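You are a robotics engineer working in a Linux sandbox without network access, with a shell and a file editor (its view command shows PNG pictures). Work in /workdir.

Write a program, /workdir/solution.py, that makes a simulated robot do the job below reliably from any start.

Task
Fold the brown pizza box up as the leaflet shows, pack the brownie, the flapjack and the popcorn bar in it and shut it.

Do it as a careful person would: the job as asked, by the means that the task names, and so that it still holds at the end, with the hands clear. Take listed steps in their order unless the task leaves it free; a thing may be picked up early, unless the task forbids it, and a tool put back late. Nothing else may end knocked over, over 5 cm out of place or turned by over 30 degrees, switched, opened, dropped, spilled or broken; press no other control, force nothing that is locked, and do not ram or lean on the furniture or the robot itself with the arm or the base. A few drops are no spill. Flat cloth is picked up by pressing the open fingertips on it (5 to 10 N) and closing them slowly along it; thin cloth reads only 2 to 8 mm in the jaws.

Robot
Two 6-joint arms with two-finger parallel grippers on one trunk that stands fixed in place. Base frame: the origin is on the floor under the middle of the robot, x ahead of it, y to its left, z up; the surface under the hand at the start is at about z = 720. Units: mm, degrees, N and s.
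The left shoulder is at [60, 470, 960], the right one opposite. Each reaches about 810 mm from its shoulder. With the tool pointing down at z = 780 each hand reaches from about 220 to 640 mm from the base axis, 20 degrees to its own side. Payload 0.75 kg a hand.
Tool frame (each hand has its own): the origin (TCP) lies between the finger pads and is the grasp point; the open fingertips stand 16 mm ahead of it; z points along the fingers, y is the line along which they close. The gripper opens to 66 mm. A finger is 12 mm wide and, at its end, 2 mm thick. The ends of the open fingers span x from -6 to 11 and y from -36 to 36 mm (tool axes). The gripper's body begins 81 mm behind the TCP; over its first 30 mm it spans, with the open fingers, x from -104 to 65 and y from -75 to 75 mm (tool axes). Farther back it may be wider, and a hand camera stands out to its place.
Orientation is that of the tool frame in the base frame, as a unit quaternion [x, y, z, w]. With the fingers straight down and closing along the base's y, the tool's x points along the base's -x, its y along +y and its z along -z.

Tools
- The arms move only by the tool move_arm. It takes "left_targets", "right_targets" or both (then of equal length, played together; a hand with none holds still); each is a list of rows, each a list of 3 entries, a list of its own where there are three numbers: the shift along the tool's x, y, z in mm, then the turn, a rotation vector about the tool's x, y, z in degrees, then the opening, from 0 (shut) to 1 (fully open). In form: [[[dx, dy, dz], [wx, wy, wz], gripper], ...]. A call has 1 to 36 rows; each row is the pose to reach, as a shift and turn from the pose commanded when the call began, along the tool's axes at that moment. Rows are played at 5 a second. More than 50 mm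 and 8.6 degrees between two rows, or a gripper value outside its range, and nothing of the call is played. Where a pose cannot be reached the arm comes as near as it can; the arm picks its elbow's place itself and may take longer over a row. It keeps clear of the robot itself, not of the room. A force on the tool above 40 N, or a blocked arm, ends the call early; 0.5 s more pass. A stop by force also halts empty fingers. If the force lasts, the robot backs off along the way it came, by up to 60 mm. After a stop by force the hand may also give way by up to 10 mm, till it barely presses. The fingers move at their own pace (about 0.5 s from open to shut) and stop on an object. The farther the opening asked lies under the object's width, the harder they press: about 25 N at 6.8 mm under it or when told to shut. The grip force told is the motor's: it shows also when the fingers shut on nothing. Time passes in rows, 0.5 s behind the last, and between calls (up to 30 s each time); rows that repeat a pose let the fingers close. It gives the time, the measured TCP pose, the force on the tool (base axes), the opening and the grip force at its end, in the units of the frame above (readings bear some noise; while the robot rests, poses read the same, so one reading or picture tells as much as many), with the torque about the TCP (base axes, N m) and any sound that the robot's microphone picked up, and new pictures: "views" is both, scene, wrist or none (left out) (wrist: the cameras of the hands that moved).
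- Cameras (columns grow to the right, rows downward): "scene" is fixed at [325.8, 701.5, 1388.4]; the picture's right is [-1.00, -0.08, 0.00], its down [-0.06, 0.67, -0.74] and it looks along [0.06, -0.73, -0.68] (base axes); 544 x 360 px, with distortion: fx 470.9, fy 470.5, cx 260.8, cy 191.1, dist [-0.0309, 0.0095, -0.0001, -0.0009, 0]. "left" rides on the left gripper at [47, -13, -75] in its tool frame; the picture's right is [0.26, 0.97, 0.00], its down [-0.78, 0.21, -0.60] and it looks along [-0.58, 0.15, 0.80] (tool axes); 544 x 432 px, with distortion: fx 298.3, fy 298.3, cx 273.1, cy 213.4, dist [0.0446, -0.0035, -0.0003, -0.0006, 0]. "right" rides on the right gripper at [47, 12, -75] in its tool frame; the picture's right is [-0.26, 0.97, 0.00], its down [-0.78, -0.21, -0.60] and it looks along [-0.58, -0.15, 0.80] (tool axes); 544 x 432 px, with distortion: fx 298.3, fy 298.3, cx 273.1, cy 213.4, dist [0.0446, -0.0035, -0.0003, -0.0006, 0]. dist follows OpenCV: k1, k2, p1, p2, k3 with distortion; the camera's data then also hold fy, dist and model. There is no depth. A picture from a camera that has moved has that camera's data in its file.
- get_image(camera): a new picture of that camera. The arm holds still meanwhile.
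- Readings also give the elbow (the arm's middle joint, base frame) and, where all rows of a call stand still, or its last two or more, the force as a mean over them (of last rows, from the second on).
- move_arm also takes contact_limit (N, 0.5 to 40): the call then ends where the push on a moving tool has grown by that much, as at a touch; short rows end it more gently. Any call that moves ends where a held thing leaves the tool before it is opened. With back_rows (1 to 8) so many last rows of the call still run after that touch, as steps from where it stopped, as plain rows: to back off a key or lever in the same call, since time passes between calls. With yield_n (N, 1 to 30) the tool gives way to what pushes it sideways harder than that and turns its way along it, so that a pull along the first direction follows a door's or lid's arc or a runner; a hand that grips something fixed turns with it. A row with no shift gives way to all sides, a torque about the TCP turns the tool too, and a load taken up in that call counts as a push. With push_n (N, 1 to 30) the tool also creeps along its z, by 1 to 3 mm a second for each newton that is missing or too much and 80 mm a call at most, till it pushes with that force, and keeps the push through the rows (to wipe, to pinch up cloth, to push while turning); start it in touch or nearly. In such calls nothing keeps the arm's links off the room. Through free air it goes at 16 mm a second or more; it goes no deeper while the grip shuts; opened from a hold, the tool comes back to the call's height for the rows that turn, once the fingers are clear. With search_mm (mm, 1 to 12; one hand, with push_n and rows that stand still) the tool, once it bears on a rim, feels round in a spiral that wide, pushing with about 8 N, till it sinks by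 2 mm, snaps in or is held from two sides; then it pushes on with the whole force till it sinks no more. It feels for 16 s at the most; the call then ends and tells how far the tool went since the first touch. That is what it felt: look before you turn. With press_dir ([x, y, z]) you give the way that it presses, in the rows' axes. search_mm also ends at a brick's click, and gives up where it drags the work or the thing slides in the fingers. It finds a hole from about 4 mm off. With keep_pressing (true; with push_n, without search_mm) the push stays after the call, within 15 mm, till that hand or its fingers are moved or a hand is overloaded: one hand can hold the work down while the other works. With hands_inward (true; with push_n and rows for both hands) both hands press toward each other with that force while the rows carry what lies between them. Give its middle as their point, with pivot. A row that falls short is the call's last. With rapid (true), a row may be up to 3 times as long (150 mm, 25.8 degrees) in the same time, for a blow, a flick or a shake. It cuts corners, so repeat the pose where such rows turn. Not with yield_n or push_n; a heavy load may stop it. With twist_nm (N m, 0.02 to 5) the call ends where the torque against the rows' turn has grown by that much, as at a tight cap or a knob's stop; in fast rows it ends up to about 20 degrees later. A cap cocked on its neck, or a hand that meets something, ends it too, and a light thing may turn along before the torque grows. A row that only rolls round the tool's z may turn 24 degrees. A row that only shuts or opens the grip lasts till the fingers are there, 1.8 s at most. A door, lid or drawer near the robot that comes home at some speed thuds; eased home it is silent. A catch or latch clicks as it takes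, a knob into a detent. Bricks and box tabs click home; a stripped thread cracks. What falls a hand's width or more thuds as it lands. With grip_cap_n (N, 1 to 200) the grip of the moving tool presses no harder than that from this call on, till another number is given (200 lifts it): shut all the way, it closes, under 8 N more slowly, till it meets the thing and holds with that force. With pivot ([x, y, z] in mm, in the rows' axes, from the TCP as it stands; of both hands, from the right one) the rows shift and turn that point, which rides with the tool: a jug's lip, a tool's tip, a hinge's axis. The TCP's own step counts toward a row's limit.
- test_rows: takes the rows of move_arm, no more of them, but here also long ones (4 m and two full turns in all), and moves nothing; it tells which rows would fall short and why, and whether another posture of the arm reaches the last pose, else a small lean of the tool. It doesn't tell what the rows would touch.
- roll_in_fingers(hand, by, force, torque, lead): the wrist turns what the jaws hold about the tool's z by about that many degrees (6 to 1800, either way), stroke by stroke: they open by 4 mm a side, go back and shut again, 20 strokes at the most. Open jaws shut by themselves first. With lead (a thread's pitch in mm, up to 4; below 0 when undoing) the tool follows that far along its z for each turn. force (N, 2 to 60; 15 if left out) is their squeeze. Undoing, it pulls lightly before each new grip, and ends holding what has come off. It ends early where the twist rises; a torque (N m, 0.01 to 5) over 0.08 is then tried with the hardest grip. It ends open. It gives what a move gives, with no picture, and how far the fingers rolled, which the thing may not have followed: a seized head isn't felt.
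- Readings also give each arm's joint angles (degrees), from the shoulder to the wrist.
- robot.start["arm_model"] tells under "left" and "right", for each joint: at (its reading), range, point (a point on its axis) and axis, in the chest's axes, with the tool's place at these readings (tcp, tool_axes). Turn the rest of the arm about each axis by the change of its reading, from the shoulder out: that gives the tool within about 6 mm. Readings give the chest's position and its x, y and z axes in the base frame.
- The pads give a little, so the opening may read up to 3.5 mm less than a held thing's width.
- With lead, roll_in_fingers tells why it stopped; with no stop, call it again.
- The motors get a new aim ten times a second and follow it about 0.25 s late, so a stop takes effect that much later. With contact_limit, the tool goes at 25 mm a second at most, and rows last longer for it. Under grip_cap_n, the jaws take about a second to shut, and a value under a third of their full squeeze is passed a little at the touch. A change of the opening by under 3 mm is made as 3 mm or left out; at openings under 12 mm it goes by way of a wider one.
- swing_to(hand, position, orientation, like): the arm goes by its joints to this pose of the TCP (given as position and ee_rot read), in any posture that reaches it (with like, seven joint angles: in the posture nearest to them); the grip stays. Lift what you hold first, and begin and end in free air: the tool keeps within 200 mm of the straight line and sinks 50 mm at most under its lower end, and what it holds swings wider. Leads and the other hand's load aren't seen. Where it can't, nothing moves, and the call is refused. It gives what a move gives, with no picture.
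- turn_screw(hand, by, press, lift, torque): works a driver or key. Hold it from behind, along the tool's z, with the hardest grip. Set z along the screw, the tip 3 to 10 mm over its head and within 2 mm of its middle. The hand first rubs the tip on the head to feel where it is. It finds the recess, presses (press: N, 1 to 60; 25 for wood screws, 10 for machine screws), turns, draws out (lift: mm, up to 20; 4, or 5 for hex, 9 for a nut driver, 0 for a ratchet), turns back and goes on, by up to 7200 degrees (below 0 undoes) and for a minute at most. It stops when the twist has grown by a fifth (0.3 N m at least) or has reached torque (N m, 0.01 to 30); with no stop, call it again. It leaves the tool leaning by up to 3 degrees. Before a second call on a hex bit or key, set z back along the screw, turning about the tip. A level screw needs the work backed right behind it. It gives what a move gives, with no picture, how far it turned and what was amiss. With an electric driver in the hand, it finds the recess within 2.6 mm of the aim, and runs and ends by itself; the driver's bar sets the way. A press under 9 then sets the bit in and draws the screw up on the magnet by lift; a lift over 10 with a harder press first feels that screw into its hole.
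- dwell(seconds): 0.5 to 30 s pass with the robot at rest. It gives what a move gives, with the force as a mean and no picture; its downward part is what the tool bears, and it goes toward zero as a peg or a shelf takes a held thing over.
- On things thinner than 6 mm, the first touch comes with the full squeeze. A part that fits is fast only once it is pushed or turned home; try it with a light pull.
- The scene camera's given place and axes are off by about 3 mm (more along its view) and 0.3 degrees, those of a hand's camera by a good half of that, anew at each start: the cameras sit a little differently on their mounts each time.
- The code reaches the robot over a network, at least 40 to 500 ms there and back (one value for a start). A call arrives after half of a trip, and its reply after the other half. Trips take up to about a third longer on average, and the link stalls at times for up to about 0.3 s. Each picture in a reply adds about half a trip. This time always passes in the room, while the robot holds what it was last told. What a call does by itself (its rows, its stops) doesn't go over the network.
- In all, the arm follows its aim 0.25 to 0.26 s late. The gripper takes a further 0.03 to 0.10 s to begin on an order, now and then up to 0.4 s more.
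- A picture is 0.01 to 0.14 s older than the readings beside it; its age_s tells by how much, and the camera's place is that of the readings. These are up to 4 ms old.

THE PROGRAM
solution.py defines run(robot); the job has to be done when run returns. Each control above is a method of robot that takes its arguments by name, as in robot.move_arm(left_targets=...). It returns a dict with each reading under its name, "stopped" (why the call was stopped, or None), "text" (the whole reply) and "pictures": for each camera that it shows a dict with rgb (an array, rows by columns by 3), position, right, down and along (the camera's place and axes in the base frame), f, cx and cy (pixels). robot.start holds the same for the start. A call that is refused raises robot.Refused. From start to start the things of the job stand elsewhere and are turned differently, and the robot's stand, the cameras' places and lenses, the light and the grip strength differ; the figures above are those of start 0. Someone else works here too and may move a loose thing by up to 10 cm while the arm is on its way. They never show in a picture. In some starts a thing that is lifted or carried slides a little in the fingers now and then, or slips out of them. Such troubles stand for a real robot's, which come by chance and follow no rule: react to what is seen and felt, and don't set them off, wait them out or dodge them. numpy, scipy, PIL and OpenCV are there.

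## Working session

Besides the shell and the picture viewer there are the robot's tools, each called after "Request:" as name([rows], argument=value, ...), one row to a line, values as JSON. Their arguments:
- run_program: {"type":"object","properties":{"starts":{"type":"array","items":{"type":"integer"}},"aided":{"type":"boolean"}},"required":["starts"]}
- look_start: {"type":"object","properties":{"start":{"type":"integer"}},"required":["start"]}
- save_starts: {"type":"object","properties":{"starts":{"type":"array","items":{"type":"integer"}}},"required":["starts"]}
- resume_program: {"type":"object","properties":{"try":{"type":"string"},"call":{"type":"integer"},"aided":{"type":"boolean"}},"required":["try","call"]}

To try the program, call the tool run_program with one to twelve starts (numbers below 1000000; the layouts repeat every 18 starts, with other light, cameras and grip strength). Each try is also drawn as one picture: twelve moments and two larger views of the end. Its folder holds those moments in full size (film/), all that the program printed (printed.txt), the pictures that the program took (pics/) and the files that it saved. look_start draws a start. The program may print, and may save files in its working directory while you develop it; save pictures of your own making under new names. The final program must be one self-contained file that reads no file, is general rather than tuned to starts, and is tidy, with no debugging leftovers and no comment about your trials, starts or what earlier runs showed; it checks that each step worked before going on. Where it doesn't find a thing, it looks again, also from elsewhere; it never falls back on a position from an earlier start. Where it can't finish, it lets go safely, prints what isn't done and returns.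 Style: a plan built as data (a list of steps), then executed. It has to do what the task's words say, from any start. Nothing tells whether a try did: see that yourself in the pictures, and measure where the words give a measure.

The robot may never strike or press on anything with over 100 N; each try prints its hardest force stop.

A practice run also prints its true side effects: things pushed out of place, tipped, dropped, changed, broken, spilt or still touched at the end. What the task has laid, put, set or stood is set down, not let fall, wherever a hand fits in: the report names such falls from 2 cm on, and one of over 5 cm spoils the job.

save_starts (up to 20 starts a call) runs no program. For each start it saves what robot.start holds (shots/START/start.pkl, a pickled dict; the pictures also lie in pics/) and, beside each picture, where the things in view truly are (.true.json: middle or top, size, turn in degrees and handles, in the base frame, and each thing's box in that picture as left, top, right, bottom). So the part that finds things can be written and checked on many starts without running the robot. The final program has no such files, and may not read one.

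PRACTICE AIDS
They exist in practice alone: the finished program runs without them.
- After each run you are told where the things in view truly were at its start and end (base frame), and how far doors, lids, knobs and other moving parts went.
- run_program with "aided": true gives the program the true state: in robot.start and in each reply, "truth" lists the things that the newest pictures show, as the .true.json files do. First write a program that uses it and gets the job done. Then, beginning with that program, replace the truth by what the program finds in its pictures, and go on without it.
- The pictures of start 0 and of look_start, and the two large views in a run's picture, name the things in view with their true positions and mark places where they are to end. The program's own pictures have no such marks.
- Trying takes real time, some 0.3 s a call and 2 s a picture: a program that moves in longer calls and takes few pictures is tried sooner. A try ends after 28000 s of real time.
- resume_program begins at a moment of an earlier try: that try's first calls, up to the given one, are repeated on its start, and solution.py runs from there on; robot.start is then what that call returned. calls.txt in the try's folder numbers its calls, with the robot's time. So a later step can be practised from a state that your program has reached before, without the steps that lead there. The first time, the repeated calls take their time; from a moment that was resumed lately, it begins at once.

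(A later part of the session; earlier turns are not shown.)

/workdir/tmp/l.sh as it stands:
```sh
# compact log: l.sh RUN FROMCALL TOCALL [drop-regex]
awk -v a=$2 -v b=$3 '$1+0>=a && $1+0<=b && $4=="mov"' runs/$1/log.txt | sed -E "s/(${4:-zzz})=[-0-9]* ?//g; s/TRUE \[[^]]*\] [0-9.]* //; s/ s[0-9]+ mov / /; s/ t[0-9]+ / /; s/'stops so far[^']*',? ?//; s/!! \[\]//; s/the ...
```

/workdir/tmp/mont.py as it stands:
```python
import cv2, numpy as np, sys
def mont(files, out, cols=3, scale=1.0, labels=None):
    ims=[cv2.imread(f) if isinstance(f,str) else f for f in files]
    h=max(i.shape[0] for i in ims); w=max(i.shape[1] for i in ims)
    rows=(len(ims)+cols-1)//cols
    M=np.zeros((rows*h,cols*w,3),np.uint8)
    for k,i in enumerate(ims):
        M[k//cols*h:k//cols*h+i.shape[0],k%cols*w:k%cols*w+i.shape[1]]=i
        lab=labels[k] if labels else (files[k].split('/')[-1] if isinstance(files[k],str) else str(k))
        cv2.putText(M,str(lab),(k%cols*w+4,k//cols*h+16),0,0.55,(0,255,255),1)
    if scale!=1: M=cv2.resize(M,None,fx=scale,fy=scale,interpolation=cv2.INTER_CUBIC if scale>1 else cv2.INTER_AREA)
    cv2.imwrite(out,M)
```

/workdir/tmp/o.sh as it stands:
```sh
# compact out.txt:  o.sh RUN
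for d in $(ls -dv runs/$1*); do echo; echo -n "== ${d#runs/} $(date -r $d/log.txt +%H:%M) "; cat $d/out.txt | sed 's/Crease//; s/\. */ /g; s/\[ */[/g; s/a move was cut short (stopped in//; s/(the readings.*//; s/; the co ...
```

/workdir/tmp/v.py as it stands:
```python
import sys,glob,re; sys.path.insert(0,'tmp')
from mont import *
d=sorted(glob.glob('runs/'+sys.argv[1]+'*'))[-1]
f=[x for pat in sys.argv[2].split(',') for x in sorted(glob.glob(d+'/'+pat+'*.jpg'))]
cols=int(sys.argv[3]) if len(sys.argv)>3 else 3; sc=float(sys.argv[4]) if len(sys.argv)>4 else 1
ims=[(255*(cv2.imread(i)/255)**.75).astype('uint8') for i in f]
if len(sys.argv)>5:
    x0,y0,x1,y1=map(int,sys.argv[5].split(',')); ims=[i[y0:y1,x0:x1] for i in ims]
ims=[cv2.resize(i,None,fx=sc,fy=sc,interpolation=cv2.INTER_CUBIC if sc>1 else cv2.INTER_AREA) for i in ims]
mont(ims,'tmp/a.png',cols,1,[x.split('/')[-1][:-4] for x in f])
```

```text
truly, at the start (base frame, mm): brown pizza box middle [298.0, 31.0, 721.0], turned 148.0 degrees; brownie middle [232.0, 301.0, 736.0], turned -74.0 degrees; brown pizza box inside top [297.0, 30.0, 723.0], turned 148.0 degrees; flapjack middle [300.0, 318.0, 736.0], turned -78.0 degrees; popcorn bar middle [368.0, 335.0, 736.0], turned -75.0 degrees; brown pizza box right side middle [204.0, 90.0, 721.0], turned to 0.0 degrees (shut 90.0, open 0.0); brown pizza box back wall middle [236.0, -67.0, 721.0], turned to -0.0 degrees (shut 90.0, open 0.0); brown pizza box front wall middle [360.0, 130.0, 721.0], turned to -0.0 degrees (shut 90.0, open 0.0); brown pizza box left side middle [392.0, -28.0, 721.0], turned to -0.0 degrees (shut 90.0, open 0.0); brown pizza box wall top middle [375.0, 153.0, 721.0], turned to -0.0 degrees (shut 90.0, open 0.0); brown pizza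 box right front ear middle [267.0, 190.0, 721.0], turned to -0.0 degrees (shut 90.0, open 0.0); brown pizza box left back ear middle [331.0, -126.0, 721.0], turned to 0.0 degrees (shut 90.0, open 0.0); brown pizza box left front ear middle [455.0, 72.0, 721.0], turned to -0.0 degrees (shut 90.0, open 0.0); brown pizza box inner wall middle [389.0, 177.0, 721.0], turned to -0.0 degrees (shut 90.0, open 0.0); brown pizza box lid middle [177.0, -161.0, 721.0], turned to -0.0 degrees (shut 90.0, open 0.0); brown pizza box left lid wing middle [261.0, -218.0, 721.0], turned to 0.0 degrees (shut 90.0, open 0.0)
truly, at the end (base frame, mm): brown pizza box middle [427.0, 140.0, 721.0], turned 164.0 degrees; brownie middle [415.0, 86.0, 735.0], turned 165.0 degrees; brown pizza box inside top [427.0, 138.0, 723.0], turned 164.0 degrees; flapjack middle [428.0, 131.0, 735.0], turned 163.0 degrees; popcorn bar middle [441.0, 179.0, 735.0], turned 163.0 degrees; brown pizza box lid flap middle [425.0, 133.0, 888.0], turned to 129.3 degrees (shut 90.0, open 0.0); brown pizza box lid middle [409.0, 80.0, 837.0], turned to 60.1 degrees (shut 90.0, open 0.0); brown pizza box right lid wing middle [337.0, 119.0, 828.0], turned to 93.4 degrees (shut 90.0, open 0.0); brown pizza box left lid wing middle [492.0, 74.0, 828.0], turned to 93.9 degrees (shut 90.0, open 0.0); brown pizza box right back ear middle [346.0, 74.0, 746.0], turned to 94.8 degrees (shut 90.0, open 0.0); brown pizza box right side middle [344.0, 164.0, 746.0], turned to 90.5 degrees (shut 90.0, open 0.0); brown pizza box back wall middle [398.0, 42.0, 744.0], turned to 65.0 degrees (shut 90.0, open 0.0); brown pizza box left back ear middle [460.0, 43.0, 745.0], turned to 100.3 degrees (shut 90.0, open 0.0); brown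 pizza box wall top middle [452.0, 225.0, 771.0], turned to 84.9 degrees (shut 90.0, open 0.0); brown pizza box left side middle [509.0, 116.0, 746.0], turned to 91.4 degrees (shut 90.0, open 0.0); brown pizza box inner wall middle [451.0, 221.0, 747.0], turned to 94.2 degrees (shut 90.0, open 0.0)
truly, parts that move: brown pizza box right side turns from 90 (shut) to 0 (open) degrees: 0 at the start, 0 to 152.1 on the way, 90.5 at the end; brown pizza box back wall turns from 90 (shut) to 0 (open) degrees: -0 at the start, -0.5 to 90.6 on the way, 65 at the end; brown pizza box front wall turns from 90 (shut) to 0 (open) degrees: -0 at the start, -0.1 to 90.5 on the way, 89.4 at the end; brown pizza box left side turns from 90 (shut) to 0 (open) degrees: -0 at the start, -0 to 153.8 on the way, 91.4 at the end; brown pizza box wall top turns from 90 (shut) to 0 (open) degrees: -0 at the start, -0.1 to 97.8 on the way, 84.9 at the end; brown pizza box right front ear turns from 90 (shut) to 0 (open) degrees: -0 at the start, -49.6 to 163 on the way, 89.6 at the end; brown pizza box left back ear turns from 90 (shut) to 0 (open) degrees: 0 at the start, -54.3 to 172 on the way, 100.3 at the end; brown pizza box left front ear turns from 90 (shut) to 0 (open) degrees: -0 at the start, -54.3 to 165.3 on the way, 89.6 at the end

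start 34: the program ran to its end; ended at 1461 s after 522 calls; force stops 1, the hardest at 40 N; side effects: none; picture: runs/028_start34/film.png
truly, at the start (base frame, mm): brown pizza box middle [494.0, -207.0, 721.0], turned 172.0 degrees; brownie middle [539.0, 196.0, 736.0], turned -118.0 degrees; brown pizza box inside top [494.0, -209.0, 723.0], turned 172.0 degrees; flapjack middle [600.0, 161.0, 736.0], turned -122.0 degrees; popcorn bar middle [661.0, 126.0, 736.0], turned -119.0 degrees; brown pizza box right side middle [384.0, -191.0, 721.0], turned to 0.0 degrees (shut 90.0, open 0.0); brown pizza box right front ear middle [402.0, -74.0, 721.0], turned to -0.0 degrees (shut 90.0, open 0.0); brown pizza box right back ear middle [367.0, -305.0, 721.0], turned to 0.0 degrees (shut 90.0, open 0.0); brown pizza box inner wall middle [519.0, -37.0, 721.0], turned to 0.0 degrees (shut 90.0, open 0.0); small baking tray middle [600.0, 161.0, 723.0], turned -120.0 degrees; brown pizza box wall top middle [515.0, -64.0, 721.0], turned to -0.0 degrees (shut 90.0, open 0.0); brown pizza box front wall middle [511.0, -92.0, 721.0], turned to -0.0 degrees (shut 90.0, open 0.0); brown pizza box back wall middle [477.0, -322.0, 721.0], turned to -0.0 degrees (shut 90.0, open 0.0); brown pizza box right lid wing middle [360.0, -420.0, 721.0], turned to 0.0 degrees (shut 90.0, open 0.0); brown pizza box left side middle [604.0, -223.0, 721.0], turned to 0.0 degrees (shut 90.0, open 0.0); brown pizza box left front ear middle [621.0, -107.0, 721.0], turned to -0.0 degrees (shut 90.0, open 0.0)
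truly, at the end (base frame, mm): brown pizza box middle [404.0, -69.0, 722.0], turned -154.0 degrees; brownie middle [539.0, 196.0, 736.0], turned -118.0 degrees; brown pizza box inside top [405.0, -71.0, 723.0], turned -154.0 degrees; flapjack middle [600.0, 161.0, 736.0], turned -122.0 degrees; popcorn bar middle [661.0, 126.0, 736.0], turned -119.0 degrees; brown pizza box left side middle [481.0, -32.0, 746.0], turned to 91.6 degrees (shut 90.0, open 0.0); brown pizza box left back ear middle [498.0, -129.0, 745.0], turned to 77.2 degrees (shut 90.0, open 0.0); brown pizza box back wall middle [454.0, -174.0, 722.0], turned to -0.2 degrees (shut 90.0, open 0.0); brown pizza box left front ear middle [417.0, 35.0, 745.0], turned to 89.6 degrees (shut 90.0, open 0.0); brown pizza box wall top middle [366.0, 10.0, 771.0], turned to 89.5 degrees (shut 90.0, open 0.0); brown pizza box right back ear middle [391.0, -181.0, 746.0], turned to 76.4 degrees (shut 90.0, open 0.0); brown pizza box left lid wing middle [572.0, -231.0, 771.0], turned to 91.7 degrees (shut 90.0, open 0.0); brown pizza box inner wall middle [367.0, 7.0, 746.0], turned to 89.7 degrees (shut 90.0, open 0.0); brown pizza box front wall middle [364.0, 13.0, 746.0], turned to 89.4 degrees (shut 90.0, open 0.0); brown pizza box right side middle [326.0, -107.0, 746.0], turned to 89.2 degrees (shut 90.0, open 0.0); brown pizza box lid middle [500.0, -270.0, 751.0], turned to 20.4 degrees (shut 90.0, open 0.0)
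truly, parts that move: brown pizza box right side turns from 90 (shut) to 0 (open) degrees: 0 at the start, 0 to 150.8 on the way, 89.2 at the end; brown pizza box right front ear turns from 90 (shut) to 0 (open) degrees: -0 at the start, -44.8 to 167.1 on the way, 89.6 at the end; brown pizza box right back ear turns from 90 (shut) to 0 (open) degrees: 0 at the start, -44.7 to 171.6 on the way, 76.4 at the end; brown pizza box inner wall turns from 90 (shut) to 0 (open) degrees: 0 at the start, -1.4 to 107.3 on the way, 89.7 at the end; brown pizza box wall top turns from 90 (shut) to 0 (open) degrees: -0 at the start, -0.1 to 97 on the way, 89.5 at the end; brown pizza box front wall turns from 90 (shut) to 0 (open) degrees: -0 at the start, -1 to 90.5 on the way, 89.4 at the end; brown pizza box back wall turns from 90 (shut) to 0 (open) degrees: -0 at the start, -0.6 to 14.6 on the way, -0.2 at the end; brown pizza box right lid wing turns from 90 (shut) to 0 (open) degrees: 0 at the start, 0 to 172 on the way, 94.1 at the end
FAILED 10

start 35: the program ran to its end; ended at 1825 s after 674 calls; force stops 2, the hardest at 41 N; side effects: bake tray was pushed out of place; bake box lid is still touched; bake box flap is still touched; picture: runs/028_start35/film.png
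truly, at the start (base frame, mm): brown pizza box middle [374.0, -255.0, 721.0], turned -164.0 degrees; brownie middle [400.0, 74.0, 736.0], turned -45.0 degrees; brown pizza box inside top [374.0, -257.0, 723.0], turned -164.0 degrees; flapjack middle [451.0, 122.0, 736.0], turned -49.0 degrees; popcorn bar middle [502.0, 170.0, 736.0], turned -46.0 degrees; brown pizza box left side middle [481.0, -225.0, 721.0], turned to 0.0 degrees (shut 90.0, open 0.0); brown pizza box back wall middle [405.0, -367.0, 721.0], turned to -0.0 degrees (shut 90.0, open 0.0); brown pizza box left back ear middle [512.0, -337.0, 721.0], turned to 0.0 degrees (shut 90.0, open 0.0); brown pizza box front wall middle [342.0, -143.0, 721.0], turned to -0.0 degrees (shut 90.0, open 0.0); brown pizza box left front ear middle [449.0, -112.0, 721.0], turned to -0.0 degrees (shut 90.0, open 0.0); brown pizza box right side middle [267.0, -285.0, 721.0], turned to 0.0 degrees (shut 90.0, open 0.0); brown pizza box wall top middle [335.0, -116.0, 721.0], turned to -0.0 degrees (shut 90.0, open 0.0); small baking tray middle [451.0, 122.0, 723.0], turned -47.0 degrees; brown pizza box right back ear middle [298.0, -397.0, 721.0], turned to 0.0 degrees (shut 90.0, open 0.0); brown pizza box inner wall middle [327.0, -90.0, 721.0], turned to 0.0 degrees (shut 90.0, open 0.0); brown pizza box lid middle [435.0, -474.0, 721.0], turned to 0.0 degrees (shut 90.0, open 0.0)
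truly, at the end (base frame, mm): brown pizza box middle [387.0, -4.0, 721.0], turned 169.0 degrees; brownie middle [372.0, -58.0, 735.0], turned -12.0 degrees; brown pizza box inside top [387.0, -5.0, 723.0], turned 169.0 degrees; flapjack middle [386.0, -14.0, 735.0], turned -11.0 degrees; popcorn bar middle [396.0, 35.0, 735.0], turned -12.0 degrees; brown pizza box lid middle [375.0, -66.0, 837.0], turned to 59.2 degrees (shut 90.0, open 0.0); brown pizza box lid flap middle [385.0, -16.0, 889.0], turned to 139.7 degrees (shut 90.0, open 0.0); brown pizza box right lid wing middle [300.0, -33.0, 829.0], turned to 94.9 degrees (shut 90.0, open 0.0); brown pizza box left lid wing middle [458.0, -64.0, 829.0], turned to 92.5 degrees (shut 90.0, open 0.0); brown pizza box back wall middle [367.0, -104.0, 744.0], turned to 65.3 degrees (shut 90.0, open 0.0); brown pizza box right back ear middle [313.0, -78.0, 745.0], turned to 92.3 degrees (shut 90.0, open 0.0); brown pizza box left back ear middle [428.0, -100.0, 745.0], turned to 93.5 degrees (shut 90.0, open 0.0); brown pizza box right side middle [303.0, 13.0, 746.0], turned to 91.6 degrees (shut 90.0, open 0.0); brown pizza box left side middle [471.0, -20.0, 746.0], turned to 91.5 degrees (shut 90.0, open 0.0); brown pizza box wall top middle [404.0, 83.0, 771.0], turned to 84.1 degrees (shut 90.0, open 0.0); brown pizza box front wall middle [405.0, 86.0, 746.0], turned to 89.5 degrees (shut 90.0, open 0.0)
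truly, parts that move: brown pizza box left side turns from 90 (shut) to 0 (open) degrees: 0 at the start, 0 to 146.7 on the way, 91.5 at the end; brown pizza box back wall turns from 90 (shut) to 0 (open) degrees: -0 at the start, -0.6 to 90.6 on the way, 65.3 at the end; brown pizza box left back ear turns from 90 (shut) to 0 (open) degrees: 0 at the start, -27.9 to 172 on the way, 93.5 at the end; brown pizza box front wall turns from 90 (shut) to 0 (open) degrees: -0 at the start, -0.4 to 90.5 on the way, 89.5 at the end; brown pizza box left front ear turns from 90 (shut) to 0 (open) degrees: -0 at the start, -27.9 to 163.1 on the way, 89.6 at the end; brown pizza box right side turns from 90 (shut) to 0 (open) degrees: 0 at the start, 0 to 157.8 on the way, 91.6 at the end; brown pizza box wall top turns from 90 (shut) to 0 (open) degrees: -0 at the start, -0 to 98.3 on the way, 84.1 at the end; brown pizza box right back ear turns from 90 (shut) to 0 (open) degrees: 0 at the start, -68.7 to 170.4 on the way, 92.3 at the end

start 33: the program ran to its end; ended at 1283 s after 490 calls; force stops 1, the hardest at 40 N; side effects: bake tray was pushed out of place; bake box lid is still touched; bake box flap is still touched; picture: runs/028_start33/film.png
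truly, at the start (base frame, mm): brown pizza box middle [306.0, -102.0, 721.0], turned -173.0 degrees; brownie middle [410.0, 308.0, 736.0], turned -156.0 degrees; brown pizza box inside top [306.0, -104.0, 723.0], turned -173.0 degrees; flapjack middle [436.0, 243.0, 736.0], turned -160.0 degrees; popcorn bar middle [462.0, 178.0, 736.0], turned -157.0 degrees; small baking tray middle [436.0, 243.0, 723.0], turned -158.0 degrees; brown pizza box left side middle [416.0, -89.0, 721.0], turned to 0.0 degrees (shut 90.0, open 0.0); brown pizza box front wall middle [292.0, 13.0, 721.0], turned to -0.0 degrees (shut 90.0, open 0.0); brown pizza box left front ear middle [402.0, 28.0, 721.0], turned to -0.0 degrees (shut 90.0, open 0.0); brown pizza box wall top middle [288.0, 41.0, 721.0], turned to -0.0 degrees (shut 90.0, open 0.0); brown pizza box back wall middle [320.0, -218.0, 721.0], turned to -0.0 degrees (shut 90.0, open 0.0); brown pizza box inner wall middle [285.0, 68.0, 721.0], turned to 0.0 degrees (shut 90.0, open 0.0); brown pizza box right side middle [195.0, -116.0, 721.0], turned to 0.0 degrees (shut 90.0, open 0.0); brown pizza box left back ear middle [430.0, -203.0, 721.0], turned to 0.0 degrees (shut 90.0, open 0.0); brown pizza box right back ear middle [210.0, -231.0, 721.0], turned to 0.0 degrees (shut 90.0, open 0.0); leaflet middle [649.0, -148.0, 853.0], turned -82.0 degrees
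truly, at the end (base frame, mm): brown pizza box middle [345.0, 103.0, 721.0], turned 174.0 degrees; brownie middle [348.0, 51.0, 735.0], turned 179.0 degrees; brown pizza box inside top [345.0, 101.0, 723.0], turned 174.0 degrees; flapjack middle [351.0, 96.0, 735.0], turned 175.0 degrees; popcorn bar middle [348.0, 146.0, 735.0], turned 174.0 degrees; brown pizza box lid flap middle [345.0, 103.0, 885.0], turned to 130.1 degrees (shut 90.0, open 0.0); brown pizza box lid middle [340.0, 47.0, 836.0], turned to 58.0 degrees (shut 90.0, open 0.0); brown pizza box right lid wing middle [261.0, 72.0, 827.0], turned to 93.1 degrees (shut 90.0, open 0.0); brown pizza box left lid wing middle [423.0, 56.0, 827.0], turned to 89.0 degrees (shut 90.0, open 0.0); brown pizza box right side middle [260.0, 111.0, 746.0], turned to 91.3 degrees (shut 90.0, open 0.0); brown pizza box right back ear middle [278.0, 21.0, 745.0], turned to 91.8 degrees (shut 90.0, open 0.0); brown pizza box back wall middle [335.0, 3.0, 744.0], turned to 69.4 degrees (shut 90.0, open 0.0); brown pizza box wall top middle [354.0, 191.0, 771.0], turned to 84.3 degrees (shut 90.0, open 0.0); brown pizza box left back ear middle [398.0, 18.0, 746.0], turned to 109.3 degrees (shut 90.0, open 0.0); brown pizza box left side middle [432.0, 94.0, 746.0], turned to 88.9 degrees (shut 90.0, open 0.0); brown pizza box inner wall middle [354.0, 187.0, 747.0], turned to 94.8 degrees (shut 90.0, open 0.0)
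truly, parts that move: brown pizza box left side turns from 90 (shut) to 0 (open) degrees: 0 at the start, 0 to 143.9 on the way, 88.9 at the end; brown pizza box front wall turns from 90 (shut) to 0 (open) degrees: -0 at the start, -0.1 to 90.5 on the way, 89.4 at the end; brown pizza box left front ear turns from 90 (shut) to 0 (open) degrees: -0 at the start, -21.4 to 165.3 on the way, 89.6 at the end; brown pizza box wall top turns from 90 (shut) to 0 (open) degrees: -0 at the start, -0 to 97.5 on the way, 84.3 at the end; brown pizza box back wall turns from 90 (shut) to 0 (open) degrees: -0 at the start, -0.6 to 90.6 on the way, 69.4 at the end; brown pizza box inner wall turns from 90 (shut) to 0 (open) degrees: 0 at the start, 0 to 109 on the way, 94.8 at the end; brown pizza box right side turns from 90 (shut) to 0 (open) degrees: 0 at the start, 0 to 156 on the way, 91.3 at the end; brown pizza box left back ear turns from 90 (shut) to 0 (open) degrees: 0 at the start, -21.3 to 172 on the way, 109.3 at the end
```

```bash
cd /workdir; bash tmp/o.sh 028 | sed 's/ #0 .* #10 / #10 /' | cut -c1-750
```

```text
== 028_start18 21:28  #10 Prise back=16/-0 FFE=78/90|Lid back=27 #11 Pack [2 52 ] #12 Pack [-1 9 ] #13 Pack [-164 -160 ]|Pack [5 -44 ] #14 Lid back=43/51 lid=62/53 NBE=90|606 ! row 4 (right hand): at 40 N|LOST@103/3|Lid back=33/36 lid=0/38 flap=112/92 NBE=89/94 FBE=96|Carry [378 -45 187 ]|Lid|LOST@107/3|LOST@108/125|Lid|LOST@110/3|LOST@111/125|653 ! row 8 (right hand): at 40 N|LOST@114/3|Lid back=82/48 lid=71/48 flap=115/101|LOST@116/3|LOST@117/125|LOST@118/125|LOST@119/125|LOST@120/125|691 ! the box is not to be found|691 ! the box is not to be found|LOST@121/36|LOST@122/125|LOST@123/125|LOST@124/125|LOST@125/125|FAILED 14 the box is not to be found|END t2216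 cpu327|
== 028_start21 21:03  #10 Prise back=10/-0|Lid back=16/28 lid=14/-1 #11 Pack [2 50 ] #12 Pack [-0 7 ] #13 Pack [-9 -40 ] #14 Lid back=46/50 lid=57/52 NBE=88|535 ! row 6 (right hand): at 40 N|Lid|Lid|Lid|Lid|Lid|Lid|Lid|FAILED 14 every try has failed|END t1389 cpu159|
== 028_start22 21:15  #10 Prise back=14/-0 FFE=89|Lid back=27|Lid back=32 #11 bar 732 30 False [389 6 -100 9 9 5] [0 0 0 ] 0 12|bar 734 170 False [389 6 -100 9 9 5] [0 0 0 ] 0 25|bar 736 170 False [389 6 -100 9 9 5] [0 0 0 ] 0 18|bar 738 170 False [389 6 -100 9 9 5] [0 0 0 ] 0 29|bar 740 170 False [389 6 -100 9 9 5] [0 0 0 ] 0 18|717 ! the brownie is not to be found|bar 748 30 False [389 6 -100 9 9 5] [0 0 0 ] 0 19|bar 750 170 False [389 6 -100 9 9 5] [0 0 0 ] 0 26|bar 752 170 False [389 6 -100 9 9 5] [0 0 0 ] 0 18|bar 754 170 False [389 6 -100 9 9 5] [0 0 0 ] 0 29|bar 756 170 False [389 6 -100 9 9 5] [0 0 0 ] 0 19|FAILED 11 the brownie is not to be found|END t1858 cpu226|
== 028_start23 21:24  #10 Prise back=11|Carry [380 -65 181 ]|Lid|Lid back=28 #11 LOST@105/3|572 ! the box is no longer where it was|LOST@106/36|bar 599 30 False [437 4 241 9 135 3] [0 0 0 ] 0 00|Carry [357 -51 183 ]|Pack [-94 -288 ]|Pack [4 48 ] #12 Pack [-9 2 ] #13 Pack [-9 -44 ] #14 Lid back=46/91 lid=58/52 NBE=88 FFE=93/90|675 ! row 6 (right hand): at 40 N|LOST@120/3|Carry [366 76 188 ] back=90/44 lid=62/47 flap=98/102 FW=92/79|Lid back=90/44 lid=62/47 flap=98/102 FW=92/79|LOST@123/36|LOST@124/125|Carry [387 46 207 ] lid=61/52 FW=98/79|Lid lid=61/52 FW=98/79|LOST@126/3|Carry [354 105 202 ] back=92/52|Lid back=92/52|LOST@129/36|LOST@130/125|LOST@131/125|LOST@132/125|LOST@133/125|728 ! the box is not to be found|728 ! the box is not to be 
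== 028_start25 21:01 LOST@0/10|LOST@1/10|LOST@6/0 1 #10 Prise back=14/-0 NFE=94/90|Lid back=27 #11 Pack [-6 56 ] #12 Pack [-4 6 ] #13 Pack [-0 -39 ] #14 Lid back=49 lid=56/54 NBE=88|486 ! row 4 (right hand): at 40 N|END t1420 cpu165|
== 028_start26 21:20  #10 Prise back=15/-0|Lid back=25/28 NFE=85/90 #11 bar 744 30 False [385 6 -92 10 5] [0 0 0 ] 0 26|bar 746 170 False [385 6 -92 10 5] [0 0 0 ] 0 44|bar 748 170 False [385 6 -92 10 5] [0 0 0 ] 0 45|bar 750 170 False [385 6 -92 10 5] [0 0 0 ] 0 43|bar 752 170 False [385 6 -92 10 5] [0 0 0 ] 0 53|728 ! the brownie is not to be found|bar 760 30 False [385 6 -92 10 5] [0 0 0 ] 0 47|bar 762 170 False [385 6 -92 10 5] [0 0 0 ] 0 39|bar 764 170 False [385 6 -92 10 5] [0 0 0 ] 0 51|bar 766 170 False [385 6 -92 10 5] [0 0 0 ] 0 42|bar 768 170 False [385 6 -92 10 5] [0 0 0 ] 0 47|FAILED 11 the brownie is not to be found|END t1978 cpu211|
== 028_start28 21:07  #10 Prise NFE=88 FFE=89|Prise back=17/-0 flap=100|Lid back=26 #11 Pack [-1 49 ] #12 Pack [-1 3 ] #13 Pack [-11 -37 ] #14 Lid back=51/90 lid=54 NBE=88|471 ! row 7 (right hand): at 40 N|487 ! row 8 (right hand): at 40 N|LOST@82/36|Carry [371 26 161 ] back=86/4 lid=66/41 flap=101/104|Lid back=86/4 lid=66/41 flap=101/104|LOST@84/3|Carry [325 119 157 ] back=87/1 lid=67/30 flap=104/87|Lid back=87/1 lid=67/30 flap=104/87|LOST@86/3|Carry [314 148 152 ]|Lid|LOST@88/3|LOST@89/125|LOST@90/125|Carry [319 149 159 ]|Lid|LOST@92/3|LOST@93/125|LOST@94/125|Carry [359 247 151 ] FBE=81/94|Lid FBE=81/94|LOST@96/3|Carry [392 293 152 ] NW=102/94|Lid NW=102/94|FAILED 14 every try has failed|END t1619 cpu218|
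== 028_start29 21:15  #10 Prise lid=12/-1 NFE=74/90 FS=93|Lid back=29/-0 lid=1 NFE=81/90 #11 Pack back=29 [-1 55 ] #12 Pack [-10 7 ] #13 Pack [-6 -43 ] #14 Lid back=45/50 lid=59/52 flap=99/102 NBE=88|534 ! row 7 (right hand): at 40 N|LOST@90/3|LOST@91/125|Carry [528 -12 188 ] back=-2/16 lid=3/44 flap=99/104 NS=76/90 NBE=94 FBE=90/93|Lid back=-2/16 lid=3/44 flap=99/104 NS=76/90 NBE=94 FBE=90/93|LOST@93/3|Carry [594 -20 156 ]|Lid|LOST@95/3|Carry [372 -56 181 ] NS=89|Lid NS=89|LOST@98/3|Lid back=1 lid=3/26 flap=103/83|LOST@100/3|595 ! row 8 (right hand): the arm was blocked (hand on the other arm)|LOST@103/3|619 ! a move was cut short ()|Lid back=2/6 lid=28/22|FAILED 14 every try has failed|END t1753 cpu258|
== 028_start30 21:12  #10 Prise lid=14/0 FBE=75|Lid lid=18|Lid|Lid|Lid|Lid|Lid|Lid|Lid lid=17/27|Lid|FAILED 10 every try has failed|END t1744 cpu205|
== 028_start33 20:57  #10 Prise lid=12/0 FFE=75/90|Lid back=28/31 lid=2/-1 FFE=81/90 #11 Pack [-11 51 ] #12 Pack [-10 5 ] #13 Pack [-1 -45 ] #14 Lid back=48/90 lid=54 FBE=86|474 ! row 6 (right hand): at 40 N|END t1282 cpu135|
== 028_start34 21:09  #10 Prise lid=11/14 NBE=74 NW=97|Carry [406 -53 181 ]|Lid|Lid lid=17|Lid|Lid|Carry [405 -67 200 ]|Lid|Lid|Lid|Carry [401 -69 206 ]|Lid|Lid|FAILED 10 every try has failed|END t1461 cpu560|
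== 028_start35 21:14  #10 Prise back=13 NW=95|Lid back=27 #11 Carry [341 -89 161 ]|Pack [0 -169 ]|Carry [347 -97 160 ] FBE=89|Pack FBE=89 [13 -175 ]|bar 580 30 False [396 4 71 4 -47 1] [0 0 0 ] 0 49|Pack FW=96/93 [11 55 ] #12 bar 598 30 False [447 7 119 1 -47 1] [0 0 0 ] 0 52|Pack [6 4 ] #13 Pack [6 -41 ] #14 Lid back=52 lid=52|Carry [356 -130 170 ]|Lid|658 ! row 4 (right hand): at 41 N|END t1824 cpu283|
```

```bash
cd /workdir; n=$(grep -A1 "STEP 14" runs/028_start33/out.txt | tail -1| cut -d' ' -f1); echo $n; bash tmp/l.sh 028_start33 $n $((n+36)) "FFE|NFE|top|inner|front|NS|FS" | sed 's/TRUE.*t[0-9.]* //' ; grep -o "^[0-9]* .*TRUE \[[^]]*\] [0-9.]* t[0-9.]*" runs/028_start33/log.txt | awk -v n=$n '$1>=n' | sed 's/ t[0-9]* s14.*TRUE//' | tr '\n' ';' | cut -c1-1000
```

```text
453
454 l20: e[1.3 -1.7 2.3] F[-5 6 1] g65.6/0.0 
455 r7: e[-0.1 -0.2 -0.7] F[-1 -0 3] g65.9/0.0 
457 r4: e[-1.3 -2.3 1.2] F[-1 0 3] g65.9/0.0 
458 r8: e[2.5 -4.6 0 ] F[-0 1 -5] g65.9/0.0 flap=103 NW=94 FW=93 back=44 NBE=91 FBE=92 
459 r8: e[0.7 -0.3 0.8] F[4 2 -3] g65.9/0.1 flap=103 lid=2 NW=94 FW=93 back=57 NBE=91 FBE=92 
460 r8: e[-0.9 2.6 0.8] F[7 6 -2] g65.9/0.2 flap=103 lid=4 NW=94 FW=93 back=70 NBE=91 FBE=92 
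461 r8: e[-0.9 1.7 2.2] F[8 7 -1] g65.9/0.1 flap=103 lid=6 NW=94 back=84 NBE=91 FBE=92 
462 r8: e[-1 1.7 3.2] F[8 9 0] g65.9/0.1 flap=103 lid=15 NW=94 back=91 NBE=91 FBE=92 
463 r8: e[-0.5 2.1 3.4] F[8 10 0] g65.9/0.1 flap=103 lid=31 NW=94 back=91 NBE=91 FBE=92 
464 r8: e[-1 -0.3 4.1] F[10 12 -0] g65.9/0.2 flap=103 lid=47 NW=94 back=90 NBE=91 FBE=92 
465 r8: e[-1.1 -0.6 3.8] F[10 12 2] g65.9/0.0 flap=103 lid=63 NW=94 NBE=91 back=90 FBE=92 
466 r8: e[-1 -0.6 4.8] F[10 11 2] g65.9/0.0 flap=103 lid=80 NW=94 NBE=91 back=90 FBE=92 
467 r8: e[0.9 0.3 -4.5] F[1 1 2] g65.9/0.0 flap=103 lid=91 NW=94 FW=93 NBE=91 back=90 
468 r1: e[1 0.5 -4.8] F[1 2 4] g65.9/0.1 flap=103 lid=91 NW=94 FW=93 NBE=91 back=90 
469 r16: e[-1 1.5 -0.7] F[-1 -1 -4] g65.9/0.1 
471 r26: e[-3.5 5.1 -3.7] F[-6 1 2] g65.9/0.1 
472 l11: e[-0.4 0.5 -1.6] F[3 -9 -1] g65.6/0.2 
475 l11: e[-0.1 0.3 0.9] F[-3 6 1] g65.6/0.1 
476 r26: e[6.2 -4.7 11.1] F[9 6 -3] g65.9/0.1 
478 r4: e[2.8 -3.2 2.8] F[-1 -1 4] g65.9/0.0 
479 r8: e[1.3 -0.5 0.7] F[8 8 -1] g65.9/0.0 flap=103 lid=57 NW=94 FW=93 NBE=90 back=59 FBE=89 
480 r8: e[-0.2 3.1 0.2] F[9 11 2] g65.9/0.1 flap=103 lid=61 NW=94 FW=93 NBE=90 back=63 
481 r8: e[-3.9 3.9 2.8] F[10 13 3] g65.9/0.0 flap=118 lid=60 NW=93 FW=92 NBE=91 back=65 FBE=99 
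482 r8: e[-13.3 3.1 30.4] F[11 16 20] g65.9/0.5 flap=128 lid=60 NW=93 FW=92 NBE=96 back=67 FBE=104 
483 r8: e[-16.7 5.3 70.9] F[5 4 1] g65.9/0.1 flap=131 lid=58 NW=93 FW=89 NBE=101 back=68 FBE=109 !! ['stopped in row 6 (right hand): FORCE
484 l5: e[0.1 -1.2 0.5] F[1 -2 0] g65.6/0.1 flap=130 lid=58 NW=93 FW=89 NBE=92 back=68 FBE=109 
486 r5: e[-0.7 -1.7 -0.7] F[7 8 7] g65.9/0.1 flap=130 lid=58 NW=93 FW=89 NBE=92 back=69 FBE=109 
453 t0 s13 get  TRUE [357.0, -6.0, 721.0] 195.0 t0;456 [357.0, -6.0, 721.0] 195.0 t0;458 [357.0, -4.0, 721.0] 194.0 t0;459 [357.0, -4.0, 721.0] 194.0 t0;460 [357.0, -4.0, 721.0] 194.0 t0;461 [357.0, -4.0, 721.0] 194.0 t0;462 [357.0, -4.0, 721.0] 194.0 t0;463 [357.0, -4.0, 721.0] 194.0 t0;464 [357.0, -4.0, 721.0] 194.0 t0;465 [357.0, -4.0, 721.0] 194.0 t0;466 [357.0, -4.0, 721.0] 194.0 t0;467 [357.0, -4.0, 721.0] 194.0 t0;468 [357.0, -4.0, 721.0] 194.0 t0;470 [357.0, -4.0, 721.0] 194.0 t0;473 [357.0, -4.0, 721.0] 194.0 t0;474 [357.0, -4.0, 721.0] 194.0 t0;477 [357.0, -4.0, 721.0] 194.0 t0;479 [357.0, -4.0, 721.0] 194.0 t0;480 [345.0, 20.0, 721.0] 184.0 t0;481 [340.0, 65.0, 721.0] 175.0 t0;482 [343.0, 96.0, 721.0] 174.0 t0;483 [345.0, 103.0, 721.0] 174.0 t0;484 [345.0, 103.0, 721.0] 174.0 t0;486 [345.0, 103.0, 721.0] 174.0 t0;488 [345.0, 103.0, 721.0] 174.0 t0;489 [345.0, 103.0, 721.0] 174.0 t0;490 [345.0, 103.0, 721.0] 174.0 t0;
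```

```bash
cd /workdir; sed -n 10,24p dev/sim.py | cut -c1-420; grep -n "plast\|rest" dev/sim.py | cut -c1-400; ls pics tmp/*leaf* 2>/dev/null | head -20
```

```text
        s.rng=g=np.random.default_rng(start); T=layout(start%18); place=flat_truth(T.values()); s.catch=catch
        flat=s.flat=Box(np.r_[place,np.zeros(14)]); far=max(flat.corners(p.name)[:,0].max() for p in PANELS)
        s.leaf=vec(*T['leaflet']['centre'][:2],T['leaflet']['yaw']) if 'leaflet' in T else vec(*LEAF.get(start%18,(max(far+110,place[0]+310),place[1],-90)))
        tray=T.get('small baking tray',T['flapjack']); s.tray=vec(*tray['centre'][:2],tray['yaw'])
        s.k=g.uniform(.5,.7)/176; mu=g.uniform(.4,.55); asset=''
        def panel(p,org):
            nonlocal asset; c=np.where(np.isclose(abs(p.corners),88.8),np.sign(p.corners)*90.6,p.corners); n=p.name; own=c[0] if p.parent else vec(0,0,0); area=cv2.contourArea(c[:,:2].astype('f4'))
            if len(c)==4 and n!='flap': geom=f'type="box" pos="{S(c.mean(0)-own)}" size="{S(np.ptp(c,axis=0)/2+1.5*Z)}"'
            else: asset+=f'<mesh name="{n}" vertex="{S(np.vstack([c-own+1.5*Z,c-own-1.5*Z]))}"/>'; geom=f'type="mesh" mesh="{n}"'
            bx=lambda nm,u0,u1,v0,v1:f'<geom name="{nm}" type="box" pos="{S(vec((u0+u1)/2,(v0+v1)/2,1.5)-own)}" size="{S([(u1-u0)/2,(v1-v0)/2,1.5])}" mass="1e-4" friction=".6"/>'; more=''
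            if n=='inner': more=bx('tab1',33,63,-197.3,-190)+bx('tab2',-63,-33,-197.3,-190)
            if n=='bottom': geom='type="box" pos="0 .0045 .0015" size=".0865 .0871 .0015"'; more=bx('b0',-86.5,86.5,-91.6,-86.8)+bx('b1',-86.5,-66,-88,-80)+bx('b2',-30,30,-88,-80)+bx('b3',66,86.5,-88,-80)
            head=f'pos="{S(own-org)}"><joint name="{n}" axis="{S(p.axis,1)}" range="{-.8 if "ear" in n else -.035} 3.05" armature="4e-5" damping="0.004" frictionloss="{6e-5*np.linalg.norm(c[0]-c[-1])}" solimpfriction=".999 .9999 .001"/>' if p.parent else f'pos="{S([*place[:2],720])}" euler="0 0 {np.radians(place[2])}"><freejoint name="box"/>'
            return f'<body name="{n}" {head}<geom name="{n}" {geom} mass="{area*5e-7}" friction=".6"/>'+more+''.join(panel(q,own) for q in PANELS if q.parent==n)+'</body>'
        box=panel(PANELS[0],0); arms=act=eq=''; s.K={}
43:        s.v=dict(rest=np.zeros(14),top=np.zeros(14),lock=np.zeros(14,bool),cmd={},cap={h:25 for h in HANDS},g={h:66. for h in HANDS},aim={},t=0.)
58:        v,m,d=s.v,s.m,s.d; th=np.degrees(d.qpos[s.adr]); r=v['rest']; s.peak=np.maximum(s.peak,th)
pics:
```

```bash
cd /workdir; python3 tmp/v.py 028_start33 'scene_466*,scene_468*,right_468*,scene_474*' 2 1
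```

```text
(no output)
```

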